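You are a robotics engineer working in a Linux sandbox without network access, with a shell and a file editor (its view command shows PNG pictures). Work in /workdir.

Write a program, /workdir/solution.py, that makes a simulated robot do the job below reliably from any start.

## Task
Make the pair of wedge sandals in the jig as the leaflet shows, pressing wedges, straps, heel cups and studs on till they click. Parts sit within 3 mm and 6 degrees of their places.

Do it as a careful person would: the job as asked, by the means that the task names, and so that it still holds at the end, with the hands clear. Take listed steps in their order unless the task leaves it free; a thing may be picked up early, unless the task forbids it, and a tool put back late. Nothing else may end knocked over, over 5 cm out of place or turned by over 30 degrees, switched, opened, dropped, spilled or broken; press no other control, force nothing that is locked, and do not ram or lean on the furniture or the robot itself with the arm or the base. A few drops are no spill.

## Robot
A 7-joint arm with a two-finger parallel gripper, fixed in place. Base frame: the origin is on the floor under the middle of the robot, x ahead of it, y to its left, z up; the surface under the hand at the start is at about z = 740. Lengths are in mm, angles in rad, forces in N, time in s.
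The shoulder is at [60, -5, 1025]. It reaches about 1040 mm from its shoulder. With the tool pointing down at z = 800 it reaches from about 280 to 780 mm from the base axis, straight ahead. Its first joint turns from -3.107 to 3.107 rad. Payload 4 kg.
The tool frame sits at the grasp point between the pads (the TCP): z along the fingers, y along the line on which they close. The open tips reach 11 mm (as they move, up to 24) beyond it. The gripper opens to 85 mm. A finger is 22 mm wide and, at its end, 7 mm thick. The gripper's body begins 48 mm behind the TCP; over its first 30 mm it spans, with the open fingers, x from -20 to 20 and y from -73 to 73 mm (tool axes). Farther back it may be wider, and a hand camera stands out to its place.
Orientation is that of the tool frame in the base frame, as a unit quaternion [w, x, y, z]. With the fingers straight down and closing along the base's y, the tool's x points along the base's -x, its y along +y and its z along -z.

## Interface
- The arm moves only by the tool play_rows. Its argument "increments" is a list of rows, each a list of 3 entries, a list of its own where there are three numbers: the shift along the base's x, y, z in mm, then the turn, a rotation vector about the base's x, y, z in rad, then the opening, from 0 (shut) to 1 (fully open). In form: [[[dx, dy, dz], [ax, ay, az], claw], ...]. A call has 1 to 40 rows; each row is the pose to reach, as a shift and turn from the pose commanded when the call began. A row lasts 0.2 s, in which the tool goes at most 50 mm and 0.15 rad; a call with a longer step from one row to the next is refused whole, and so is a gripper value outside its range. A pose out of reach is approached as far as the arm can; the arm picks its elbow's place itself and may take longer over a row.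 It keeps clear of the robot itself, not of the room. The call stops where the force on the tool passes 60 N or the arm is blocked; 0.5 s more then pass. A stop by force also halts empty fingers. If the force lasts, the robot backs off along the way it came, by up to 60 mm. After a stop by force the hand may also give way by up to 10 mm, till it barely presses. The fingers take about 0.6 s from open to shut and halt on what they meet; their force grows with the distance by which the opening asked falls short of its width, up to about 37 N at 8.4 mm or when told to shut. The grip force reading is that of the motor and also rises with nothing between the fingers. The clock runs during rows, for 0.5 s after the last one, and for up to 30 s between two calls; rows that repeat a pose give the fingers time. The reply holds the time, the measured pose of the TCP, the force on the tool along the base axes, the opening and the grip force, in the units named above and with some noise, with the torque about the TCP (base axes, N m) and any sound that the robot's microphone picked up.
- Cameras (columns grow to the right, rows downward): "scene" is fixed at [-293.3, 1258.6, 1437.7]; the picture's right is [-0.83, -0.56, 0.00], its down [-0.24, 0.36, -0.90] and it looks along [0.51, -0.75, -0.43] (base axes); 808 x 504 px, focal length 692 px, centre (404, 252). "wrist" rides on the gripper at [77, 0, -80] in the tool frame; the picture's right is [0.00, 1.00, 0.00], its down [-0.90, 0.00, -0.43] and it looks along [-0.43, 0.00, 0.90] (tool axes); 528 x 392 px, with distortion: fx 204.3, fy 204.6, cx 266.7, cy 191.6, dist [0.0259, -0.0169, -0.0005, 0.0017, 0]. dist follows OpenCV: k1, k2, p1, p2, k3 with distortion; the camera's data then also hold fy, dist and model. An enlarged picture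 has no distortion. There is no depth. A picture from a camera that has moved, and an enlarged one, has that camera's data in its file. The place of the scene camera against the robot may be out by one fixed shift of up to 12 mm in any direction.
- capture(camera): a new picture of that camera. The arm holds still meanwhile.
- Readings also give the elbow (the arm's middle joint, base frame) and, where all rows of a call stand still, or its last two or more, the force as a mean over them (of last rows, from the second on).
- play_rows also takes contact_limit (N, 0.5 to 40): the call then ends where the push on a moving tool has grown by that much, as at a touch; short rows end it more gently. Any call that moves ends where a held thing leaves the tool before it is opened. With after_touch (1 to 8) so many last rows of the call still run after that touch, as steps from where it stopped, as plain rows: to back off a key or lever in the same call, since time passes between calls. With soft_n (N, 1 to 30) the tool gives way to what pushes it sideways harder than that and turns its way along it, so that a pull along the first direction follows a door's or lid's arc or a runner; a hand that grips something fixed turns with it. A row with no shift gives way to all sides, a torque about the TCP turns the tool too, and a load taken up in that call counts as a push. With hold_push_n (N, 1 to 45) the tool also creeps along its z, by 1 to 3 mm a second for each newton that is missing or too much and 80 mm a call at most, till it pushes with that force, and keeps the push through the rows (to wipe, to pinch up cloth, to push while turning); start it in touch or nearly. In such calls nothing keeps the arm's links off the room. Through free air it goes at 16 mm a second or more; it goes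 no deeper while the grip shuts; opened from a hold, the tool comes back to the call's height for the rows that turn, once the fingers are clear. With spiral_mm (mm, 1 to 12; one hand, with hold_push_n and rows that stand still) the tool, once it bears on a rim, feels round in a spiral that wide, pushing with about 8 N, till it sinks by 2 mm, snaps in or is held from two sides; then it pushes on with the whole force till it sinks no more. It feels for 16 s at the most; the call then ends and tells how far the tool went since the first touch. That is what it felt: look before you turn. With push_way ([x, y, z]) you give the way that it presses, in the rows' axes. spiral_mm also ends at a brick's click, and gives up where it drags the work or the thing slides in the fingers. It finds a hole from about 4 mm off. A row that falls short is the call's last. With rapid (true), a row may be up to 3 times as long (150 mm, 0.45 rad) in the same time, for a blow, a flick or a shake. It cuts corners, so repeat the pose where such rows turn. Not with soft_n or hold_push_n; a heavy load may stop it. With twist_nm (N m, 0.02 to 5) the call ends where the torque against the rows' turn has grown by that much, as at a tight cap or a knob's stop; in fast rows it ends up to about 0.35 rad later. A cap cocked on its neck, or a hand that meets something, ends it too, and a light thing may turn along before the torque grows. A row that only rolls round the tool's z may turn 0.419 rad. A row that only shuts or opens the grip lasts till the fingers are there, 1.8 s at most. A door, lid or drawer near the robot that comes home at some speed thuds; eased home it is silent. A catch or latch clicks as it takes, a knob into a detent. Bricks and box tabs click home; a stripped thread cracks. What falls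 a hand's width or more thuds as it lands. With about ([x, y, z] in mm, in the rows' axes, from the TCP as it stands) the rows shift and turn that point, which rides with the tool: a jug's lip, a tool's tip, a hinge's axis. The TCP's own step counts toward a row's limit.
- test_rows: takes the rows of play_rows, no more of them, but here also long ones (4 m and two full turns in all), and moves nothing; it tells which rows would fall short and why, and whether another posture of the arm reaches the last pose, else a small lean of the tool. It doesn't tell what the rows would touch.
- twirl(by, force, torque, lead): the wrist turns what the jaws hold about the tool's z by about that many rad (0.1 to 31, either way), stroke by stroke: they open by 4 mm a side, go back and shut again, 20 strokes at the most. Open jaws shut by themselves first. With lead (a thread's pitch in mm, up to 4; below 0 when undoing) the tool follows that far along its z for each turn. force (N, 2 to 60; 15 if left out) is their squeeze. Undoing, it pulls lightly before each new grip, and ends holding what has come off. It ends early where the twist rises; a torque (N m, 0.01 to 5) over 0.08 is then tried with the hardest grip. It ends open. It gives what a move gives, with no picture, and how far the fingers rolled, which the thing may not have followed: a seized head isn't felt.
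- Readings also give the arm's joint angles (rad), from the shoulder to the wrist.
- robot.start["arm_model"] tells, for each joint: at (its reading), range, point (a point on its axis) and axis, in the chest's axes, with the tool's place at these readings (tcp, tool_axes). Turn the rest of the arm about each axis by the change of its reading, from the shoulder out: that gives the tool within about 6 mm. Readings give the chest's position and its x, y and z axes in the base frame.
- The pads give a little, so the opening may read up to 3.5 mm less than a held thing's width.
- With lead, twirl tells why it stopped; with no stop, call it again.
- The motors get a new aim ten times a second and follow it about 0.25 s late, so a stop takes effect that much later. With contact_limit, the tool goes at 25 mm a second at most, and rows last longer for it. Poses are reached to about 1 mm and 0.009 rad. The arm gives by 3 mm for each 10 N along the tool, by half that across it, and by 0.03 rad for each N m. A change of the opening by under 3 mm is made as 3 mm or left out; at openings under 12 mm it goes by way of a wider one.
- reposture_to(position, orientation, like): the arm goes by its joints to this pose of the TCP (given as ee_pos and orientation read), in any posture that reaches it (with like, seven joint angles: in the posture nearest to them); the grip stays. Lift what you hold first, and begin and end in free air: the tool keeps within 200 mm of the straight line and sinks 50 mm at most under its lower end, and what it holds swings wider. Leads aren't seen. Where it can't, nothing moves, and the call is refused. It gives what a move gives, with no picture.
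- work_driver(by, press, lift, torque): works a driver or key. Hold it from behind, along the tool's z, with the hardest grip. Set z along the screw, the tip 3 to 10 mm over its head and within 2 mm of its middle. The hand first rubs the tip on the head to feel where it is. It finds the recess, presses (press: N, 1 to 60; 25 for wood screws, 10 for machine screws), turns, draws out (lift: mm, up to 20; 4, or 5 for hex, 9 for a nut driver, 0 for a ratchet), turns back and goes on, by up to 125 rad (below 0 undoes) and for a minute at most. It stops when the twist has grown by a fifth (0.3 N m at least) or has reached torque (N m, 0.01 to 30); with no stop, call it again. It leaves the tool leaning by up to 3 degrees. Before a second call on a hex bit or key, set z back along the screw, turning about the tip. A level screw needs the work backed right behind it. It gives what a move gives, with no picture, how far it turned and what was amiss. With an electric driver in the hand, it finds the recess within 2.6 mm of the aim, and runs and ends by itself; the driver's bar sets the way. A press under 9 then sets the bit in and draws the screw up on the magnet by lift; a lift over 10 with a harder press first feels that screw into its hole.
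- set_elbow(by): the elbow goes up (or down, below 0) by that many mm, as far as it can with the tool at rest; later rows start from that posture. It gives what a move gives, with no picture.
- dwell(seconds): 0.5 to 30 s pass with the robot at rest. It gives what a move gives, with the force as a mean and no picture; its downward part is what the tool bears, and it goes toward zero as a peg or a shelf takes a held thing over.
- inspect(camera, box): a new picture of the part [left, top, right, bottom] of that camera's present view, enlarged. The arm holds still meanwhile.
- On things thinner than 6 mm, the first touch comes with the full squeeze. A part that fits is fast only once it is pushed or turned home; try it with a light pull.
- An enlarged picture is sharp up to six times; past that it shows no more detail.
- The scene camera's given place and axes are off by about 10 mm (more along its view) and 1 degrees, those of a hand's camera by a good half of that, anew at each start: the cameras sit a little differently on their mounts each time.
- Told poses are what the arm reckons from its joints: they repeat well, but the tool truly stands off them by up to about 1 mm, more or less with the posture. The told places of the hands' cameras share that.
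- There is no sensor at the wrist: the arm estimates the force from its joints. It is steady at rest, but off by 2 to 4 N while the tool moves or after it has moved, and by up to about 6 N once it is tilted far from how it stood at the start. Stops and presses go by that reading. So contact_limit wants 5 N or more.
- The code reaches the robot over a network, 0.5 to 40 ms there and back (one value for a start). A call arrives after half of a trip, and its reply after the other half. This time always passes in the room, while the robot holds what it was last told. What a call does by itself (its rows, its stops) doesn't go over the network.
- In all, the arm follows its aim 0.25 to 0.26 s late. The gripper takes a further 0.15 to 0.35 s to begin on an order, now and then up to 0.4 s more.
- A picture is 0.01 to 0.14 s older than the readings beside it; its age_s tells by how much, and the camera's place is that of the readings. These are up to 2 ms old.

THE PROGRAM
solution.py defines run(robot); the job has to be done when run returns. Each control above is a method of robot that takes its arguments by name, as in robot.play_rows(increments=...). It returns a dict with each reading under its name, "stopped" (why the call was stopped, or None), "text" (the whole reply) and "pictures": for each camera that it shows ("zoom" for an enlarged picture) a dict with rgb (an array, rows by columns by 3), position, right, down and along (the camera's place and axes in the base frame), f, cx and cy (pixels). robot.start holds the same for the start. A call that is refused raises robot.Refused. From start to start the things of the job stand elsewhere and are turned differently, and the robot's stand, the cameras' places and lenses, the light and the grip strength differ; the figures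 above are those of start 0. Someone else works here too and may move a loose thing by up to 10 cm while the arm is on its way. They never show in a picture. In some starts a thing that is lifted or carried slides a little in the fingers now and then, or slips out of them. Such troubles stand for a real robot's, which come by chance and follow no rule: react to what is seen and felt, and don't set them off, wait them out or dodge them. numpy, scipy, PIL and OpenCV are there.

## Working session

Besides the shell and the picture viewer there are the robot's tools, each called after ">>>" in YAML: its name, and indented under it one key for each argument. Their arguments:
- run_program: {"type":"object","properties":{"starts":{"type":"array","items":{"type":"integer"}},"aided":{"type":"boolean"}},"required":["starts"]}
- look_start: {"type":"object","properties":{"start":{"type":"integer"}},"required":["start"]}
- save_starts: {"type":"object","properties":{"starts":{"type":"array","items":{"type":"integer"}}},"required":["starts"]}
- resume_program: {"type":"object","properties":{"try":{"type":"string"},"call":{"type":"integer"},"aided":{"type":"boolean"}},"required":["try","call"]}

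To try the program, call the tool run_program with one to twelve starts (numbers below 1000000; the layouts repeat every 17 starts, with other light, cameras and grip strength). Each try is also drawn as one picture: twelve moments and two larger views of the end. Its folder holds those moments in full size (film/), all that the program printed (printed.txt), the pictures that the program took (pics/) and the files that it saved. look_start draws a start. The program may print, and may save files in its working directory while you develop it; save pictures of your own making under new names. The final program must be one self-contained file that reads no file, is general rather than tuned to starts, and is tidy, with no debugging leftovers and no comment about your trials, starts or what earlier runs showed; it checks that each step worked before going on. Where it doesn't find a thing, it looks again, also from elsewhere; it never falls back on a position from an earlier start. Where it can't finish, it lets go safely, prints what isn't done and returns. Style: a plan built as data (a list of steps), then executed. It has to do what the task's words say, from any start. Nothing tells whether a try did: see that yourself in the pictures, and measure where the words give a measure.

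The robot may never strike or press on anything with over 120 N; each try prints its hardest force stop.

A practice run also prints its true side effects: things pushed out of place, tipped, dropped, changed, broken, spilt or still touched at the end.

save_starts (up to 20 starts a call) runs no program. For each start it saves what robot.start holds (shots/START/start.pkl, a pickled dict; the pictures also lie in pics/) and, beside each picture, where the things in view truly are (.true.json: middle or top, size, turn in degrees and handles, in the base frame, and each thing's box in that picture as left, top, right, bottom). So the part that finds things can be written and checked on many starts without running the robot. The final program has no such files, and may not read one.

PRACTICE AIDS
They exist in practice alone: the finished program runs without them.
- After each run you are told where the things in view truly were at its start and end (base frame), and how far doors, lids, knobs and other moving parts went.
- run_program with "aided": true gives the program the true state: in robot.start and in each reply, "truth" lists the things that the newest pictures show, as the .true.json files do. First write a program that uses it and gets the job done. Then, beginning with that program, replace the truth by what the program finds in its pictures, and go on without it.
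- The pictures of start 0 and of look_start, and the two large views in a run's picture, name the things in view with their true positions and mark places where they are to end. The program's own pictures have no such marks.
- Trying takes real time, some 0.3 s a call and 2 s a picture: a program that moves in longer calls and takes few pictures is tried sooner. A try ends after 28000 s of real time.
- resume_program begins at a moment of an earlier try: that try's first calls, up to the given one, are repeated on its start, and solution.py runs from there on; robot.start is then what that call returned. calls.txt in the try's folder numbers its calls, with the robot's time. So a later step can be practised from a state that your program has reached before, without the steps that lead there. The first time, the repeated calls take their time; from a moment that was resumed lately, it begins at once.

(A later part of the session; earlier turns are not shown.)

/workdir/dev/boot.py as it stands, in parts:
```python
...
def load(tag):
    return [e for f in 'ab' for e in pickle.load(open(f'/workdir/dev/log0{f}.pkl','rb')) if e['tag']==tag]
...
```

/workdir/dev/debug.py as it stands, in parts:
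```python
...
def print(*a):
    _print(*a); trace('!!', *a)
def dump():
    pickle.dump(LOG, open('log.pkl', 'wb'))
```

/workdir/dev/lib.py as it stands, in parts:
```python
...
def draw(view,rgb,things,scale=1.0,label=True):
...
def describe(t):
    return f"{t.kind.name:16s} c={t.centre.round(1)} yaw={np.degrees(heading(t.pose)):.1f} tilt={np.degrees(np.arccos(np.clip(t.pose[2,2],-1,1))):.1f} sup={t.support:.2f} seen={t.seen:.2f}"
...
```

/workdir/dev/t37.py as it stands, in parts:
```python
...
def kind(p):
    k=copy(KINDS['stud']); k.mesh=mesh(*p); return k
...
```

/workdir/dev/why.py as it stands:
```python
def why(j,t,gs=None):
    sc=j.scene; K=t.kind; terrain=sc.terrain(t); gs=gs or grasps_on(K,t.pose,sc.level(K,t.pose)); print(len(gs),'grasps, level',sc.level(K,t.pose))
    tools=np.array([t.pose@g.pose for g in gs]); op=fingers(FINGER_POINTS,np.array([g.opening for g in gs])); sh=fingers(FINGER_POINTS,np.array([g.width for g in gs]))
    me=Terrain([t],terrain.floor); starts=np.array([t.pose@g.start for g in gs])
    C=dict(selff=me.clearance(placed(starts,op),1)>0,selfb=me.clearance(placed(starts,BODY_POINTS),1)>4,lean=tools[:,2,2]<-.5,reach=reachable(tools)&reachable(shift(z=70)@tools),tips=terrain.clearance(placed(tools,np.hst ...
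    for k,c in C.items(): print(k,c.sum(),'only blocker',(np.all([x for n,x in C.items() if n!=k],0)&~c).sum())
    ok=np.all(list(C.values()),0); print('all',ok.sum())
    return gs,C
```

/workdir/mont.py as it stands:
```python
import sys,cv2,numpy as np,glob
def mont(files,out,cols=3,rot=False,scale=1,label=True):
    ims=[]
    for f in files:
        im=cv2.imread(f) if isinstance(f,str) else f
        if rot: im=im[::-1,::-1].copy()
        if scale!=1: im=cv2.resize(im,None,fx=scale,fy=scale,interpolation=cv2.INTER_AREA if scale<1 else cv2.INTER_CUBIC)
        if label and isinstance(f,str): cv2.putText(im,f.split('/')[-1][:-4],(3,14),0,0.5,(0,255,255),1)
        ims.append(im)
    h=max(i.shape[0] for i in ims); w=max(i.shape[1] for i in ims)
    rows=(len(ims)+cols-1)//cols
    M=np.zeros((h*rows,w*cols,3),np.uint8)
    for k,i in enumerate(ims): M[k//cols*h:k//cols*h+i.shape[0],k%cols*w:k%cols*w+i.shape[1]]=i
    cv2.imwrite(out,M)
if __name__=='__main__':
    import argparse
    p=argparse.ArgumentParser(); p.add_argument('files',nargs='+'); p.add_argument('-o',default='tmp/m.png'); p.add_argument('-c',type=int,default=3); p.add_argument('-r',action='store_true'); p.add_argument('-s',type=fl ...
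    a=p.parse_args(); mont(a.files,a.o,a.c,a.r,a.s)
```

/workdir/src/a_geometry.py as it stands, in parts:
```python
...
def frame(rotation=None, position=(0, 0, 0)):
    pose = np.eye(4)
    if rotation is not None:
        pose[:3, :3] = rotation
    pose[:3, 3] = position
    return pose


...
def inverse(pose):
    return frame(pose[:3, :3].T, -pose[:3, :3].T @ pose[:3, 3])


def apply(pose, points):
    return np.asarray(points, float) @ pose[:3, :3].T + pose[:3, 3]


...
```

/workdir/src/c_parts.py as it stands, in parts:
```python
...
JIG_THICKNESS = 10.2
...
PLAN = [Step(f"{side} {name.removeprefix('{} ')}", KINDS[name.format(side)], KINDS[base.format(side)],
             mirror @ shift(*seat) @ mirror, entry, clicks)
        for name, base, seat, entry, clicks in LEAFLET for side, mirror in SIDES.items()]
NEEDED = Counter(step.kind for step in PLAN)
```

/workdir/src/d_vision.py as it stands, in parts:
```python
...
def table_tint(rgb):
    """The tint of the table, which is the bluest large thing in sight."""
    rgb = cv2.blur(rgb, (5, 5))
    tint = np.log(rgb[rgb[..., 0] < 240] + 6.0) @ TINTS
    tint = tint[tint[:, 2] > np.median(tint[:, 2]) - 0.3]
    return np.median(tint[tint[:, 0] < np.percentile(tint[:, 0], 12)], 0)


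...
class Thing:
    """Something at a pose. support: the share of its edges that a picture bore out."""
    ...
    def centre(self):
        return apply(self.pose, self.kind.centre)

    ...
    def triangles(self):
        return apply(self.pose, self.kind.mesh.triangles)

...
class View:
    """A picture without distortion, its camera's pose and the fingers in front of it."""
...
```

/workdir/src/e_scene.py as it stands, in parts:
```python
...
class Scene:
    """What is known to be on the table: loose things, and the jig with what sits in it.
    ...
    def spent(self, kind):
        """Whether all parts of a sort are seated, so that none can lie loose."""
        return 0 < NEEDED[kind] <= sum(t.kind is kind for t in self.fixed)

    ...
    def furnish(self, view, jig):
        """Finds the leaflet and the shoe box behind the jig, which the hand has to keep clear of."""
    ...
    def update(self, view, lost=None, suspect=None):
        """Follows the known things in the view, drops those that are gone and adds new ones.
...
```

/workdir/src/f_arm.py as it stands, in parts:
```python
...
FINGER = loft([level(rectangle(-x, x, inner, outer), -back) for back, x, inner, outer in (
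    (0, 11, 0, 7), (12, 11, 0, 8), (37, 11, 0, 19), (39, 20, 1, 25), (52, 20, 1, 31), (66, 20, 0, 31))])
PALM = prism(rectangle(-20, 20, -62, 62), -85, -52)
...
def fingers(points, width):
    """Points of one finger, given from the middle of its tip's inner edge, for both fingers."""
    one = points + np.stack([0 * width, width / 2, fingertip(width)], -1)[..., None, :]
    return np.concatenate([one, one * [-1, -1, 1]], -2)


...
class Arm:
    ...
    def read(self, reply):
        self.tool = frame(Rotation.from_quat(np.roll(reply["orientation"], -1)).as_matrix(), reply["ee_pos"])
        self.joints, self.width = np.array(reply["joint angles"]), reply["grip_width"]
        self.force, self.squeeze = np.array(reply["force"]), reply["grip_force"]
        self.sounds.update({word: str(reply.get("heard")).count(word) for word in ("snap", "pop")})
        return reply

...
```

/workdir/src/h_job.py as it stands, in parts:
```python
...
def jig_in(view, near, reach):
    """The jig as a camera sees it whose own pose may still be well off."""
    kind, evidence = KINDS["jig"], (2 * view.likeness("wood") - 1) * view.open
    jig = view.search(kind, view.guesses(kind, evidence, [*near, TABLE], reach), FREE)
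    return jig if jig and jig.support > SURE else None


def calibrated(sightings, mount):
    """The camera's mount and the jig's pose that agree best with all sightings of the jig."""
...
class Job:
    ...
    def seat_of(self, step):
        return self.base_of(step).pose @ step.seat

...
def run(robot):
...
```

View /workdir/tmp/a.png

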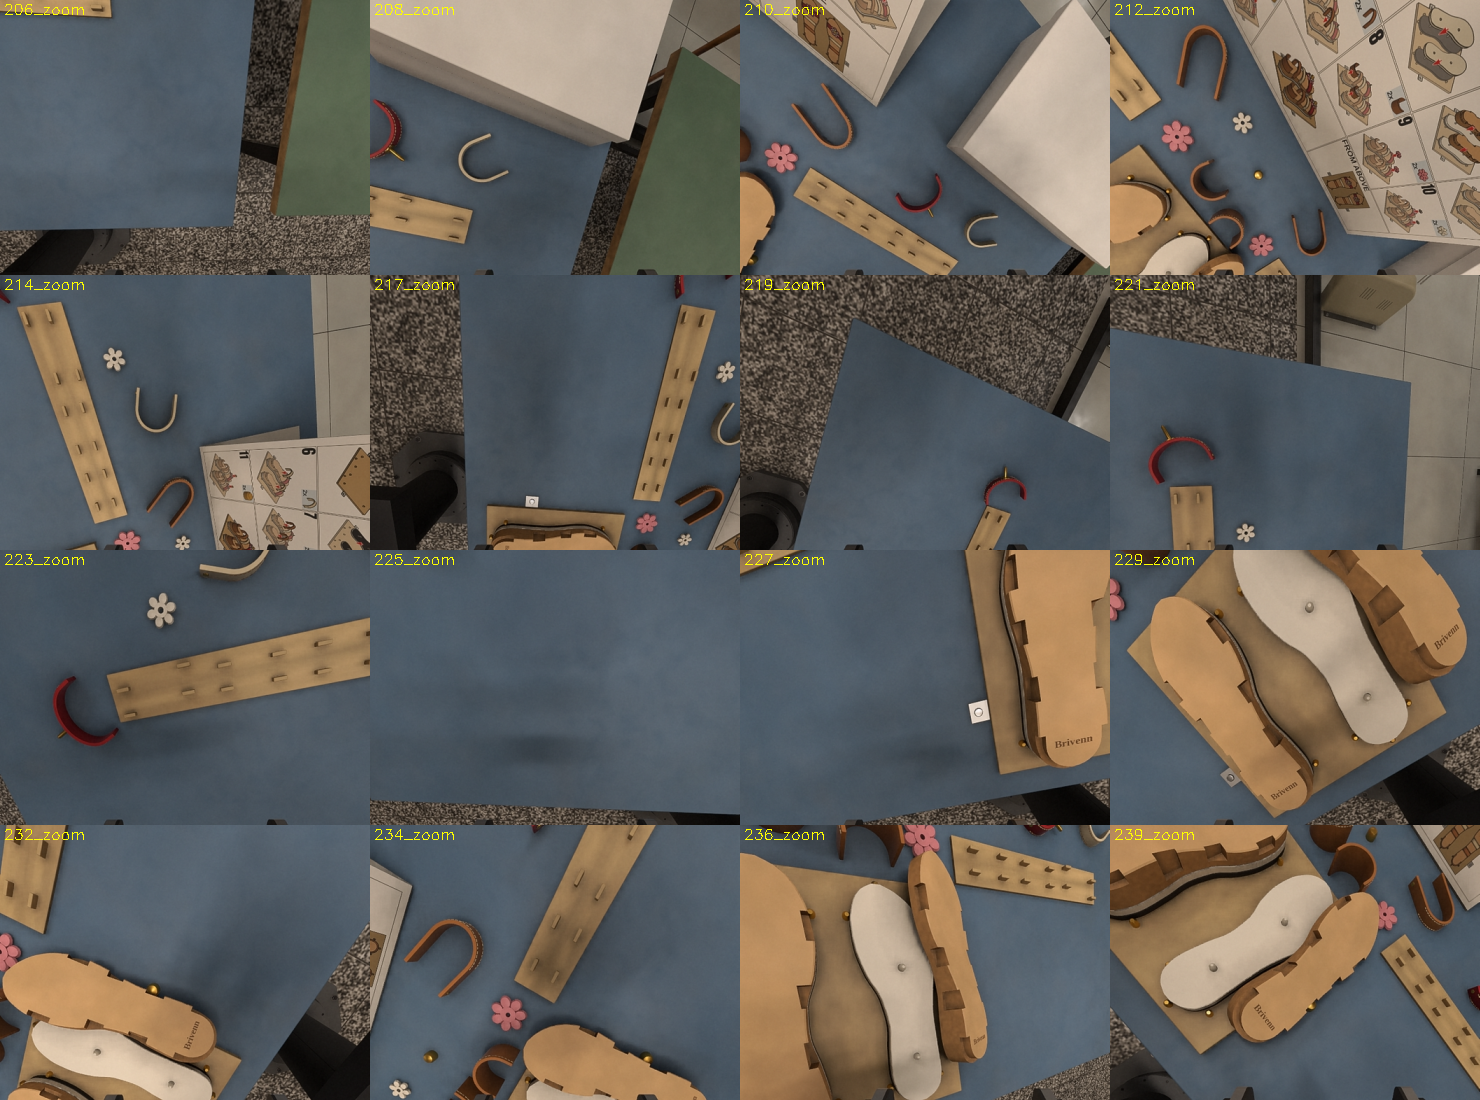

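```bash
cd /workdir && cat runs/047_start69/pics/160_zoom.json runs/047_start69/pics/000_wrist.json 2>/dev/null| head -60; ls runs/047_start69/pics/*zoom.png | sed -n 36,58p | xargs -n1 basename | tr '\n' ' '; python3 mont.py $(ls runs/047_start69/pics/*zoom.png | awk -F/ '{n=substr($NF,1,3)+0; if(n>=148&&n<=182)print}') -o tmp/a.png -c 4 -s 0.7; cat src/d_vision.py
```

```text
{"position": [463.3, 55.2, 1069.8], "right": [0.0015, 1.0, 0.0005], "down": [0.9024, -0.0016, 0.431], "along": [0.431, -0.0002, -0.9024], "f": 204.3, "cx": 266.7, "cy": 191.6, "fy": 204.6, "dist": [0.0259, -0.0169, -0.0005, 0.0017, 0], "model": "radial", "age_s": 0.081}125_zoom.png 127_zoom.png 131_zoom.png 133_zoom.png 135_zoom.png 142_zoom.png 144_zoom.png 152_zoom.png 154_zoom.png 157_zoom.png 164_zoom.png 166_zoom.png 173_zoom.png 176_zoom.png 178_zoom.png 187_zoom.png 189_zoom.png 192_zoom.png 196_zoom.png 198_zoom.png 201_zoom.png 203_zoom.png 206_zoom.png 
# -------------------------------------------------------------------------------- vision

CONTRASTS = np.array([[1 / 3, 0.9, 0], [1 / 3, -0.9, -0.9], [1 / 3, 0, 0.9]], np.float32) / 120
TINTS = np.array([[1, -0.5, 1 / 3], [0, 1, 1 / 3], [-1, -0.5, 1 / 3]], np.float32)
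COLOURS = {  # ranges of warmth, greenness and brightness, as logs against the blue table
    "table": ((-0.12, 0.14), (-0.06, 0.05), (-0.9, 0.45)),
    "black": ((0.3, 0.55), (-0.07, 0.04), (-1.3, -0.35)),
    "pale": ((0.3, 0.61), (-0.05, 0.07), (-0.45, 1.2)),
    "wood": ((0.76, 1.12), (-0.02, 0.1), (-0.8, 0.7)),
    "brown": ((0.94, 1.8), (-0.09, 0.06), (-1.3, 0.12)),
    "red": ((0.75, 2.2), (-1.1, -0.27), (-1.6, 0.1)),
    "pink": ((0.6, 1.0), (-0.42, -0.17), (-0.5, 0.7)),
    "brass": ((0.6, 2.0), (0.13, 0.4), (-1.2, 0.9)),
}
LIT_FACES = np.array([  # the tints of table, white, cream, wood, brown, red, pink and brass in full light
    (0, 0, 0), (0.46, 0.01, 0.7), (0.59, 0.03, 0.55), (0.83, 0.05, 0.4), (1.1, 0, 0.05),
    (1.25, -0.48, -0.2), (0.73, -0.25, 0.41), (1.3, 0.24, 0.2)])
TELLING_COLOURS = "pink", "brass"  # only one sort of part has each
SURE, LIKELY, POOR, FILLED = 0.7, 0.5, 0.35, 0.52
COLOUR_BLUR = np.array([0.1, 0.04, 0.2], np.float32)
FREE = np.array([8, 8, 8, 0.3, 0.3, 0.3])
LEVEL = np.array([3, 3, 2, 0.004, 0.004, 0.03])
FLAT = np.array([8, 8, 0.3, 0.003, 0.003, 0.3])


def table_tint(rgb):
    """The tint of the table, which is the bluest large thing in sight."""
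    rgb = cv2.blur(rgb, (5, 5))
    tint = np.log(rgb[rgb[..., 0] < 240] + 6.0) @ TINTS
    tint = tint[tint[:, 2] > np.median(tint[:, 2]) - 0.3]
    return np.median(tint[tint[:, 0] < np.percentile(tint[:, 0], 12)], 0)


def tints(rgb, blue):
    """The tint of each pixel. Overexposed channels are filled in from the likeliest lit face."""
    logs, burnt = np.log(rgb + 6), (rgb > 249).any(2)
    seen, lost = logs[burnt][:, None], rgb[burnt][:, None] > 249
    faces = (LIT_FACES + blue) @ np.linalg.inv(TINTS)
    excess = seen - faces
    light = np.maximum((excess * ~lost).sum(2) / ((~lost).sum(2) + 0.2),
                       np.where(lost, excess, -np.inf).max(2))
    best = np.argmin((~lost * (excess - light[..., None]) ** 2).sum(2) + 0.2 * light ** 2, 1)
    filled = faces[best] + light[np.arange(len(best)), best, None]
    logs[burnt] = np.where(lost[:, 0], filled, seen[:, 0])
    return logs @ TINTS


def paint(shape, triangles):
    """The mask of those triangles, given in pixels, that face the viewer."""
    mask = np.zeros(shape, np.uint8)
    a, b = triangles[:, 1] - triangles[:, 0], triangles[:, 2] - triangles[:, 0]
    facing = triangles[a[:, 0] * b[:, 1] < a[:, 1] * b[:, 0]]
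    for triangle in np.round(facing * 8).astype(np.int32):
        cv2.fillConvexPoly(mask, triangle, 1, cv2.LINE_8, 3)
    return mask


def grown(mask, by):
    size = 2 * int(round(by)) + 1
    return cv2.dilate(mask, cv2.getStructuringElement(cv2.MORPH_ELLIPSE, (size, size)))


def hidden(points, triangles):
    """Which points lie behind any of the triangles, all in the camera's frame."""
    rays = (points[:, :2] / points[:, 2:]).astype(np.float32)
    triangles = triangles[triangles[..., 2].min(1) > 10]
    flat = (triangles[..., :2] / triangles[..., 2:]).astype(np.float32)
    low, high = flat.min(1), flat.max(1)
    keep = (low < rays.max(0)).all(1) & (high > rays.min(0)).all(1)
    keep[keep] = np.linalg.det(triangles[keep]) < -1e-3
    triangles, low, high = triangles[keep], low[keep], high[keep]
    u, v = rays[:, :1], rays[:, 1:]
    i, k = np.nonzero((u > low[:, 0]) & (u < high[:, 0]) & (v > low[:, 1]) & (v < high[:, 1]))
    shares = np.einsum("ni,nij->nj", points[i], np.linalg.inv(triangles)[k])
    behind = np.zeros(len(points), bool)
    behind[i[(shares >= 0).all(1) & (shares.sum(1) > 1.0003)]] = True
    return behind


class Thing:
    """Something at a pose. support: the share of its edges that a picture bore out."""

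    def __init__(self, kind, pose, support=1.0, seen=1.0, information=None):
        self.kind, self.pose = kind, pose
        self.support, self.seen, self.information = support, seen, information

    @property
    def centre(self):
        return apply(self.pose, self.kind.centre)

    @property
    def triangles(self):
        return apply(self.pose, self.kind.mesh.triangles)

    @property
    def credible(self):
        return self.support > (POOR if self.kind.colour in TELLING_COLOURS else LIKELY)


def best_first(things):
    return sorted(things, key=lambda thing: -thing.support)


class View:
    """A picture without distortion, its camera's pose and the fingers in front of it."""

    def __init__(self, picture, pose, fingers, blue):
        self.pose, self.fingers, self.f = pose, fingers, picture["f"]
        self.middle = np.array([picture["cx"], picture["cy"]]) - 0.5
        rgb = cv2.GaussianBlur(picture["rgb"].astype(np.float32), (0, 0), 0.7)
        self.shape, self.contrast = rgb.shape[:2], rgb @ CONTRASTS
        tint = tints(rgb, blue)
        self.open = grown(self.silhouette(fingers), self.f / 60) == 0
        table = (abs(tint - blue) < [0.12, 0.06, 0.8]).all(2) & self.open
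        self.blue = np.median(tint[table], 0) if table.mean() > 0.04 else blue
        self.tint, self.likenesses = tint - self.blue, {}

    def pixels(self, points):
        local = apply(inverse(self.pose), points)
        return local[..., :2] / np.maximum(local[..., 2:], 1) * self.f + self.middle

    def inside(self, pixels, margin=3):
        return ((pixels > margin) & (pixels < np.array(self.shape[::-1]) - 1 - margin)).all(-1)

    def on_level(self, pixels, z):
        rays = level((pixels - self.middle) / self.f, 1) @ self.pose[:3, :3].T
        return self.pose[:3, 3] + rays * (z - self.pose[2, 3]) / np.minimum(rays[:, 2:], -0.1)

    def grain(self, point):
        """The size of a pixel at this point."""
        return max(apply(inverse(self.pose), point)[2], 30) / self.f

    def area(self, pixels, z):
        return len(pixels) and len(pixels) * self.grain(self.on_level(pixels, z).mean(0)) ** 2

    def silhouette(self, triangles):
        ahead = apply(inverse(self.pose), triangles)[..., 2].min(1) > 10
        return paint(self.shape, self.pixels(triangles[ahead]))

    def likeness(self, colour):
        if colour not in self.likenesses:
            low, high = np.array(COLOURS[colour], np.float32).T
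            excess = (self.tint - np.clip(self.tint, low, high)) / COLOUR_BLUR
            self.likenesses[colour] = np.exp(-(excess ** 2).sum(2)).astype(np.float32)
        return self.likenesses[colour]

    def table_top(self):
        """The mask of the table with all that is on it."""
        table = cv2.erode((self.likeness("table") > 0.7).astype(np.uint8), np.ones((5, 5)))
        if table.any():
            cv2.fillConvexPoly(table, cv2.convexHull(cv2.findNonZero(table)), 1)
        return self.open & (table > 0)

    def edges(self, kind, pose, screens):
        """Points along the edges that should show, with their directions, in the thing's frame.

        Also tells for each which way is outward, if it is on the outline, and what share
        of the edges is neither out of the picture nor behind the screens.
        """
        eye = apply(inverse(pose), self.pose[:3, 3])
        start, end, one, other = kind.mesh.edges.transpose(1, 0, 2)
        front, front_too = [(normal * (eye - start)).sum(1) > 0 for normal in (one, other)]
        crease = ((one * other).sum(1) < 0.35) | (abs((one - other) @ pose[2, :3]) > 0.5)
        shown = np.flatnonzero((front != front_too) | (front & crease))
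        length = np.linalg.norm(np.cross((end - start)[shown], unit(eye - start[shown])), axis=1)
        run = np.cumsum(length)
        spacing = max(3 * self.grain(apply(pose, kind.centre)), run[-1] / 700)
        at = np.arange(spacing / 2, run[-1], spacing)
        k = np.searchsorted(run, at)
        i = shown[k]
        points = end[i] + (start - end)[i] * ((run[k] - at) / length[k])[:, None]
        outward = (one + other)[i] * ((front != front_too) & other.any(1))[i, None]
        local = inverse(self.pose) @ pose
        own = ~hidden(apply(local, points), apply(local, kind.mesh.triangles))
        covered = hidden(apply(local, points), apply(inverse(self.pose), np.vstack([self.fingers, *screens])))
        keep = own & ~covered & self.inside(self.pixels(apply(pose, points)))
        return points[keep], unit(end - start)[i][keep], outward[keep], keep.sum() / max(own.sum(), 1)

    def nearest_edges(self, pixels, across, reach):
        """How far along `across` each pixel is from an edge in the picture, and how sure that is."""
        steps = np.arange(-np.ceil(reach) - 1.5, np.ceil(reach) + 1.6, 0.5)
        sideways = np.array([-1.3, 0, 1.3])[:, None, None, None] * (across[:, ::-1] * [1, -1])[:, None]
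        grid = (pixels[:, None] + across[:, None] * steps[:, None] + sideways).astype(np.float32)
        left, centre, right = [cv2.remap(self.contrast, lane, None, cv2.INTER_LINEAR,
                                         borderMode=cv2.BORDER_REPLICATE) for lane in grid]
        profile = (left + centre + right) / 3
        slope = np.linalg.norm(profile[:, 2:] - profile[:, :-2], axis=2)
        peaks = (slope[:, 1:-1] >= slope[:, 2:]) & (slope[:, 1:-1] > slope[:, :-2])
        best = np.argmax(peaks * np.sqrt(slope[:, 1:-1]) * np.exp(-(steps[2:-2] / reach) ** 2), 1)
        row = np.arange(len(best))
        before, peak, after = (slope[row, best + k] for k in range(3))
        offset = steps[best + 2] + 0.25 * (before - after) / np.minimum(before - 2 * peak + after, -1e-6)
        askew = np.linalg.norm((left - right)[row, best + 2], axis=1) / 2.6
        return offset, peaks[row, best] * np.clip((peak - 1.2 * askew - 0.008) / 0.025, 0, 1)

    def fit(self, kind, guess, spread, reach, screens=()):
        """The thing as the edges show it, at most about `reach` mm from the guess.

        spread: how far it may be shifted along and turned about the base's axes.
        """
        pose, moved, camera = guess, np.zeros(7), self.pose
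        grain = self.grain(apply(guess, kind.centre))
        prior = np.diag(1 / np.r_[spread, 0.25 * grain] ** 2)
        finest = max(0.4, 1.5 * grain)
        for step, span in enumerate([*np.geomspace(max(reach, finest), finest, 6), finest]):
            if step % 3 == 0:
                points, directions, outward, seen = self.edges(kind, pose, screens)
                if len(points) < 8:
                    return Thing(kind, guess, 0, seen)
            world = apply(pose, points)
            pixels = self.pixels(world)
            along = unit(self.pixels(apply(pose, points + 0.1 * directions)) - pixels)
            across = along[:, ::-1] * [1, -1]
            offset, sure = self.nearest_edges(pixels, across, max(span / grain, 2))
            found = (pixels + across * offset[:, None] - self.middle) / self.f
            planes = unit(np.c_[across, -(across * found).sum(1)]) @ camera[:3, :3].T
            centre = apply(pose, kind.centre)
            swelling = np.sign((planes * (outward @ pose[:3, :3].T)).sum(1))
            error = ((world - camera[:3, 3]) * planes).sum(1) + swelling * moved[6]
            jacobian = np.c_[planes, np.cross(world - centre, planes), swelling]
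            scale = 0.45 * span
            weight = sure / (1 + (error / scale) ** 2) ** 2 / (2 * scale) ** 2
            information = jacobian.T @ (jacobian * weight[:, None]) + prior
            change = -np.linalg.solve(information, jacobian.T @ (weight * error) + prior @ moved)
            moved += change
            pose = shift(*centre) @ nudge(change[:6]) @ shift(*-centre) @ pose
        support = np.mean(sure * np.exp(-(error / (0.6 * finest)) ** 2))
        return Thing(kind, pose, support, seen, np.linalg.inv(np.linalg.inv(information)[:6, :6]))

    def refine(self, kind, guess, spread, reach, screens=()):
        """Fits again and again, each time with less reach."""
        thing = self.fit(kind, guess, spread, reach, screens)
        return self.refine(kind, thing.pose, spread, reach / 2.2, screens) if reach > 2.9 else thing

    def follow(self, kind, guess, others, screens=()):
        """Fits a thing near the guess or, where that is clearly better, near one of the other poses."""
        near = self.refine(kind, guess, FREE, 4, screens)
        if near.support >= SURE:
            return near
        rough = best_first(self.fit(kind, pose, FREE, 6, screens) for pose in others)
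        far = max((self.refine(kind, thing.pose, FREE, 3, screens) for thing in rough[:4]),
                  key=lambda thing: thing.support * thing.seen ** 0.2)
        return far if far.support > near.support + 0.06 else near

    def stitching(self, pose):
        """How clearly the light stitches of a heel cup at this pose show on its back."""
        rows = self.pixels(apply(pose, STITCHES + np.linspace(-3, 3, 13)[:, None, None] * UP))
        light = cv2.remap(self.contrast, rows.astype(np.float32), None, cv2.INTER_LINEAR)[..., 0].mean(1)
        return (light[3:-3] / np.maximum(light[:-6], light[6:]).clip(0.01)).max()

    def filling(self, thing, screens=(), likeness=None):
        """What share of the thing's visible area has its colour, or some other likeness."""
        local, kind = inverse(self.pose), thing.kind
        points = apply(thing.pose, kind.points[::1 + len(kind.points) // 3000])
        points = points[spaced(self.pixels(points), kind.radius / 12 / self.grain(thing.centre))]
        covered = hidden(apply(local, points), apply(local, np.vstack([self.fingers, *screens])))
        pixels = self.pixels(points)
        u, v = np.round(pixels[self.inside(pixels, 0) & ~covered]).astype(int).T
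        likeness = self.likeness(kind.colour) if likeness is None else likeness
        return grown(likeness, 1)[v, u].mean() if len(u) else 0.0

    def guesses(self, kind, evidence, spot, reach, tilts=()):
        """Poses of rest near the spot, best first, by how well the silhouette covers the evidence."""
        cell, eye = max(0.8, kind.radius / 32), self.pose[:3, 3]

        def shadow(points):
            stretch = (eye[2] - spot[2]) / np.maximum(eye[2] - points[..., 2:], 40)
            return (eye + (points - eye) * stretch)[..., :2]

        found, step = [], 0.085 if kind.radius > 80 else 0.17
        for down in [*kind.downs, *tilts]:
            poses = [kind.standing(rest, spot) for rest in kind.facings(down, step)]
            centre = apply(poses[0], kind.centre)
            shapes = shadow(np.array([apply(pose, kind.mesh.triangles) for pose in poses]))
            shapes = (shapes - shadow(centre)) / cell
            half, slack = int(min(abs(shapes).max(), 90)) + 4, int(reach / cell) + 1
            steps = np.arange(-half - slack, half + slack + 1) * cell
            x, y = np.meshgrid(steps, -steps)
            grid = np.dstack([x, y, 0 * x]) + [*shadow(centre), spot[2]]
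            patch = cv2.remap(evidence, self.pixels(grid).astype(np.float32), None, cv2.INTER_LINEAR)
            for pose, shape in zip(poses, shapes):
                body = paint((2 * half + 1,) * 2, shape * [1, -1] + half)
                ring = grown(body, 3) - body
                kernel = (0.65 * body / body.sum() - 0.35 * ring / ring.sum()).astype(np.float32)
                _, score, _, (u, v) = cv2.minMaxLoc(cv2.matchTemplate(patch, kernel, cv2.TM_CCORR))
                by = np.array([u - slack, slack - v]) * cell * (eye[2] - centre[2]) / (eye[2] - spot[2])
                found.append((score, shift(*by) @ pose))
        return sorted(found, key=lambda item: -item[0])

    def search(self, kind, guesses, spread):
        """The best fit of a large thing to some rough guesses, if one is good."""
        fits = [self.refine(kind, pose, 2 * spread, 28) for _, pose in distinct(kind, guesses)]
        return next((t for t in best_first(fits) if t.support > LIKELY and t.seen > 0.4), None)
```

View /workdir/tmp/a.png

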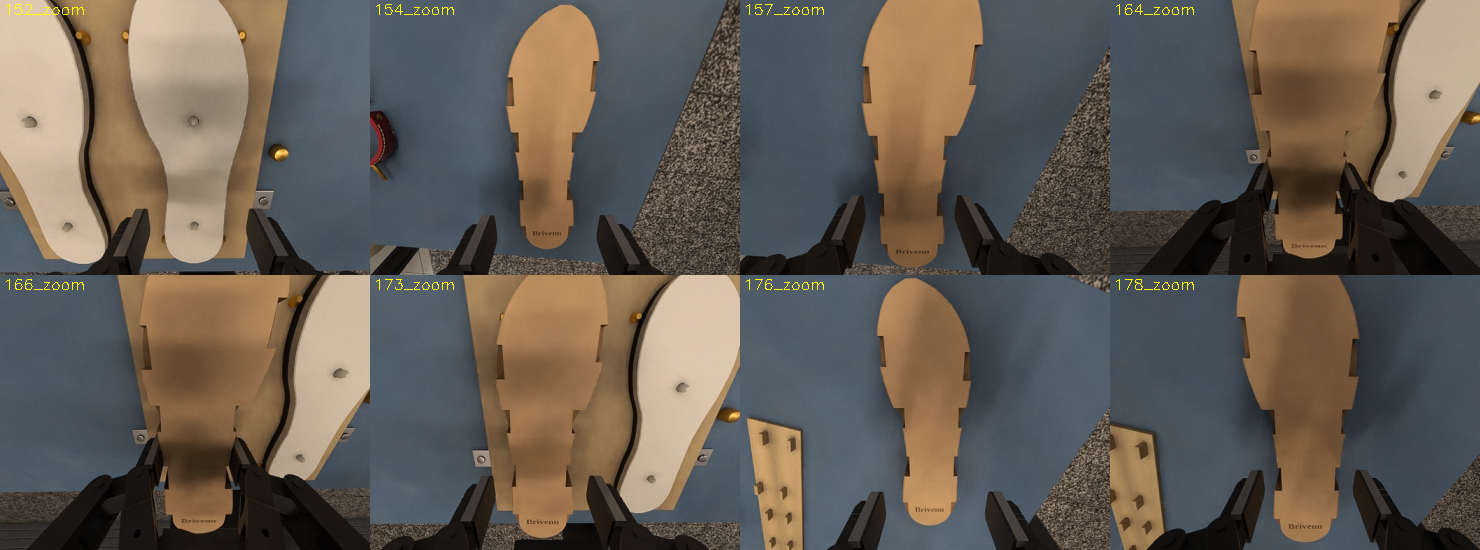

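```bash
cd /workdir && cat > dev/replay.py <<'E'
exec(open('/workdir/dev/lib.py').read()); exec(open('/workdir/dev/why.py').read())
import os
class Replay:
    """Views from the pics of a clean run."""
    def __init__(s, run):
        s.dir=glob.glob(f'/workdir/runs/{run}*/pics')[0]; s.nums=sorted(int(os.path.basename(f)[:-9]) for f in glob.glob(s.dir+'/*_zoom.png'))
        w=s.pic('000_wrist'); s.blue=table_tint(w['rgb'])
        s.told=frame(np.transpose([[0,1,0],[-0.9024,0,-0.431],[-0.431,0,0.9024]]),[77,0,-80]); s.mount=s.told
        jig=jig_in(s.view(s.nums[0]),s.tool(s.nums[0])[:2,3],450); sights=[]
        for n in s.nums[1:5]:
            seen=jig_in(s.view(n),jig.centre[:2],70)
            if seen: sights.append((s.tool(n),seen))
        s.mount,pose,_=calibrated(sights,s.mount); j=s.job=Job.__new__(Job); j.scene=Scene(); j.jig=Thing(jig.kind,pose); j.spurned=[]
        j.scene.fixed,j.scene.floor=[j.jig],pose[2,3]-JIG_THICKNESS
        j.scene.furnish(s.view(s.nums[5]),pose)
        for n in s.nums[6:16]: j.scene.update(s.view(n))
    def pic(s,name):
        p=json.load(open(f'{s.dir}/{name}.json')); p['rgb']=cv2.imread(f'{s.dir}/{name}.png')[...,::-1].copy(); return p
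    def tool(s,n):
        p=s.pic(f'{n:03d}_zoom'); R=Rotation.from_matrix(np.transpose([p[k] for k in ('right','down','along')])).as_matrix()
        return frame(R,p['position'])@inverse(s.told)
    def view(s,n,width=70.):
        T=s.tool(n); hand=apply(T,np.vstack([fingers(FINGER.triangles.reshape(-1,3),np.float64(width)).reshape(-1,3,3),PALM.triangles]))
        v=View(s.pic(f'{n:03d}_zoom'),T@s.mount,hand,s.blue); s.blue=v.blue; return v
    def seat(s,count):
        j=s.job
        for step in PLAN[:count]:
            j.scene.fixed.append(Thing(step.kind,j.seat_of(step)))
        for k in {st.kind for st in PLAN[:count+1]}:
            if j.scene.spent(k) or NEEDED[k]==1: j.scene.loose=[t for t in j.scene.loose if t.kind is not k]
def save(j,path):
    pickle.dump(dict(floor=j.scene.floor,loose=[(t.kind.name,t.pose,t.support,t.seen) for t in j.scene.loose],fixed=[(t.kind.name,t.pose) for t in j.scene.fixed]),open(path,'wb'))
E
cat > dev/t54.py <<'E'
exec(open('/workdir/dev/replay.py').read())
R=Replay('047_start69'); R.seat(5); j=R.job; sc=j.scene; K=PLAN[5].kind
print(j.jig.pose[:3,3]); [print(describe(t)) for t in sc.loose]; save(j,'tmp/s69.pkl'); pickle.dump((R.mount,R.blue),open('tmp/m69.pkl','wb'))
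ims=[]
for n in [n for n in R.nums if 186<n<204 or 228<n<250]:
    v=R.view(n); sc.loose=[t for t in sc.loose if t.kind is not K]; t0=time.time(); f=sc.update(v,K); print(n,round(time.time()-t0),[describe(t) for t in f])
    ims.append(draw(v,R.pic(f'{n:03d}_zoom')['rgb'],sc.loose,0.7))
ims+= [0*ims[0]]*(-len(ims)%4); cv2.imwrite('tmp/a.png',np.vstack([np.hstack(ims[i:i+4]) for i in range(0,len(ims),4)]))
E
time python3 dev/t54.py
```

```text
[457.56 100.68 750.36]
right rack       c=[ 624.6 -204.9  746.6] yaw=-90.2 tilt=0.0 sup=0.79 seen=0.73
stud             c=[461.  -36.7 746.6] yaw=-2.2 tilt=0.0 sup=0.81 seen=1.00
heel cup         c=[624.2  52.6 761.1] yaw=91.3 tilt=0.0 sup=0.93 seen=1.00
left rack        c=[625.  405.9 746.7] yaw=-90.2 tilt=0.1 sup=0.79 seen=1.00
left toe strap   c=[609.1 608.6 751. ] yaw=-154.5 tilt=90.0 sup=0.89 seen=1.00
narrow strap     c=[737.2 402.3 749.2] yaw=-19.6 tilt=90.0 sup=0.80 seen=1.00
small flower     c=[730.6 172.2 743.2] yaw=38.1 tilt=0.0 sup=0.72 seen=1.00
heel cup         c=[637.3 128.9 761.1] yaw=-101.3 tilt=0.0 sup=0.83 seen=1.00
instep strap     c=[731.9 259.5 750.1] yaw=129.2 tilt=90.0 sup=0.93 seen=1.00
small flower     c=[698.7 483.2 743.2] yaw=66.1 tilt=0.0 sup=0.70 seen=1.00
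instep strap     c=[724.6 -42.3 750.1] yaw=-21.3 tilt=90.0 sup=0.76 seen=1.00
stud             c=[706.6  94.6 746.6] yaw=0.1 tilt=0.0 sup=0.89 seen=1.00
large flower     c=[638.2 204.3 743.5] yaw=16.6 tilt=0.0 sup=0.65 seen=1.00
narrow strap     c=[ 724.3 -350.5  749.2] yaw=-139.2 tilt=90.0 sup=0.85 seen=1.00
right toe strap  c=[ 711.  -229.2  749.6] yaw=-27.2 tilt=92.3 sup=0.82 seen=1.00
large flower     c=[639.4 -12.7 743.5] yaw=13.1 tilt=0.0 sup=0.61 seen=1.00
187 7 []
189 7 []
192 8 []
196 7 []
198 8 []
201 8 []
203 7 []
229 6 []
232 12 []
234 1 ['right wedge      c=[489.  -20.1 775. ] yaw=-85.8 tilt=29.2 sup=0.81 seen=0.70']
236 7 []
239 7 []
241 7 []
243 8 []
247 7 []
249 8 []
real	2m22.943s
user	2m24.910s
sys	0m0.536s
```

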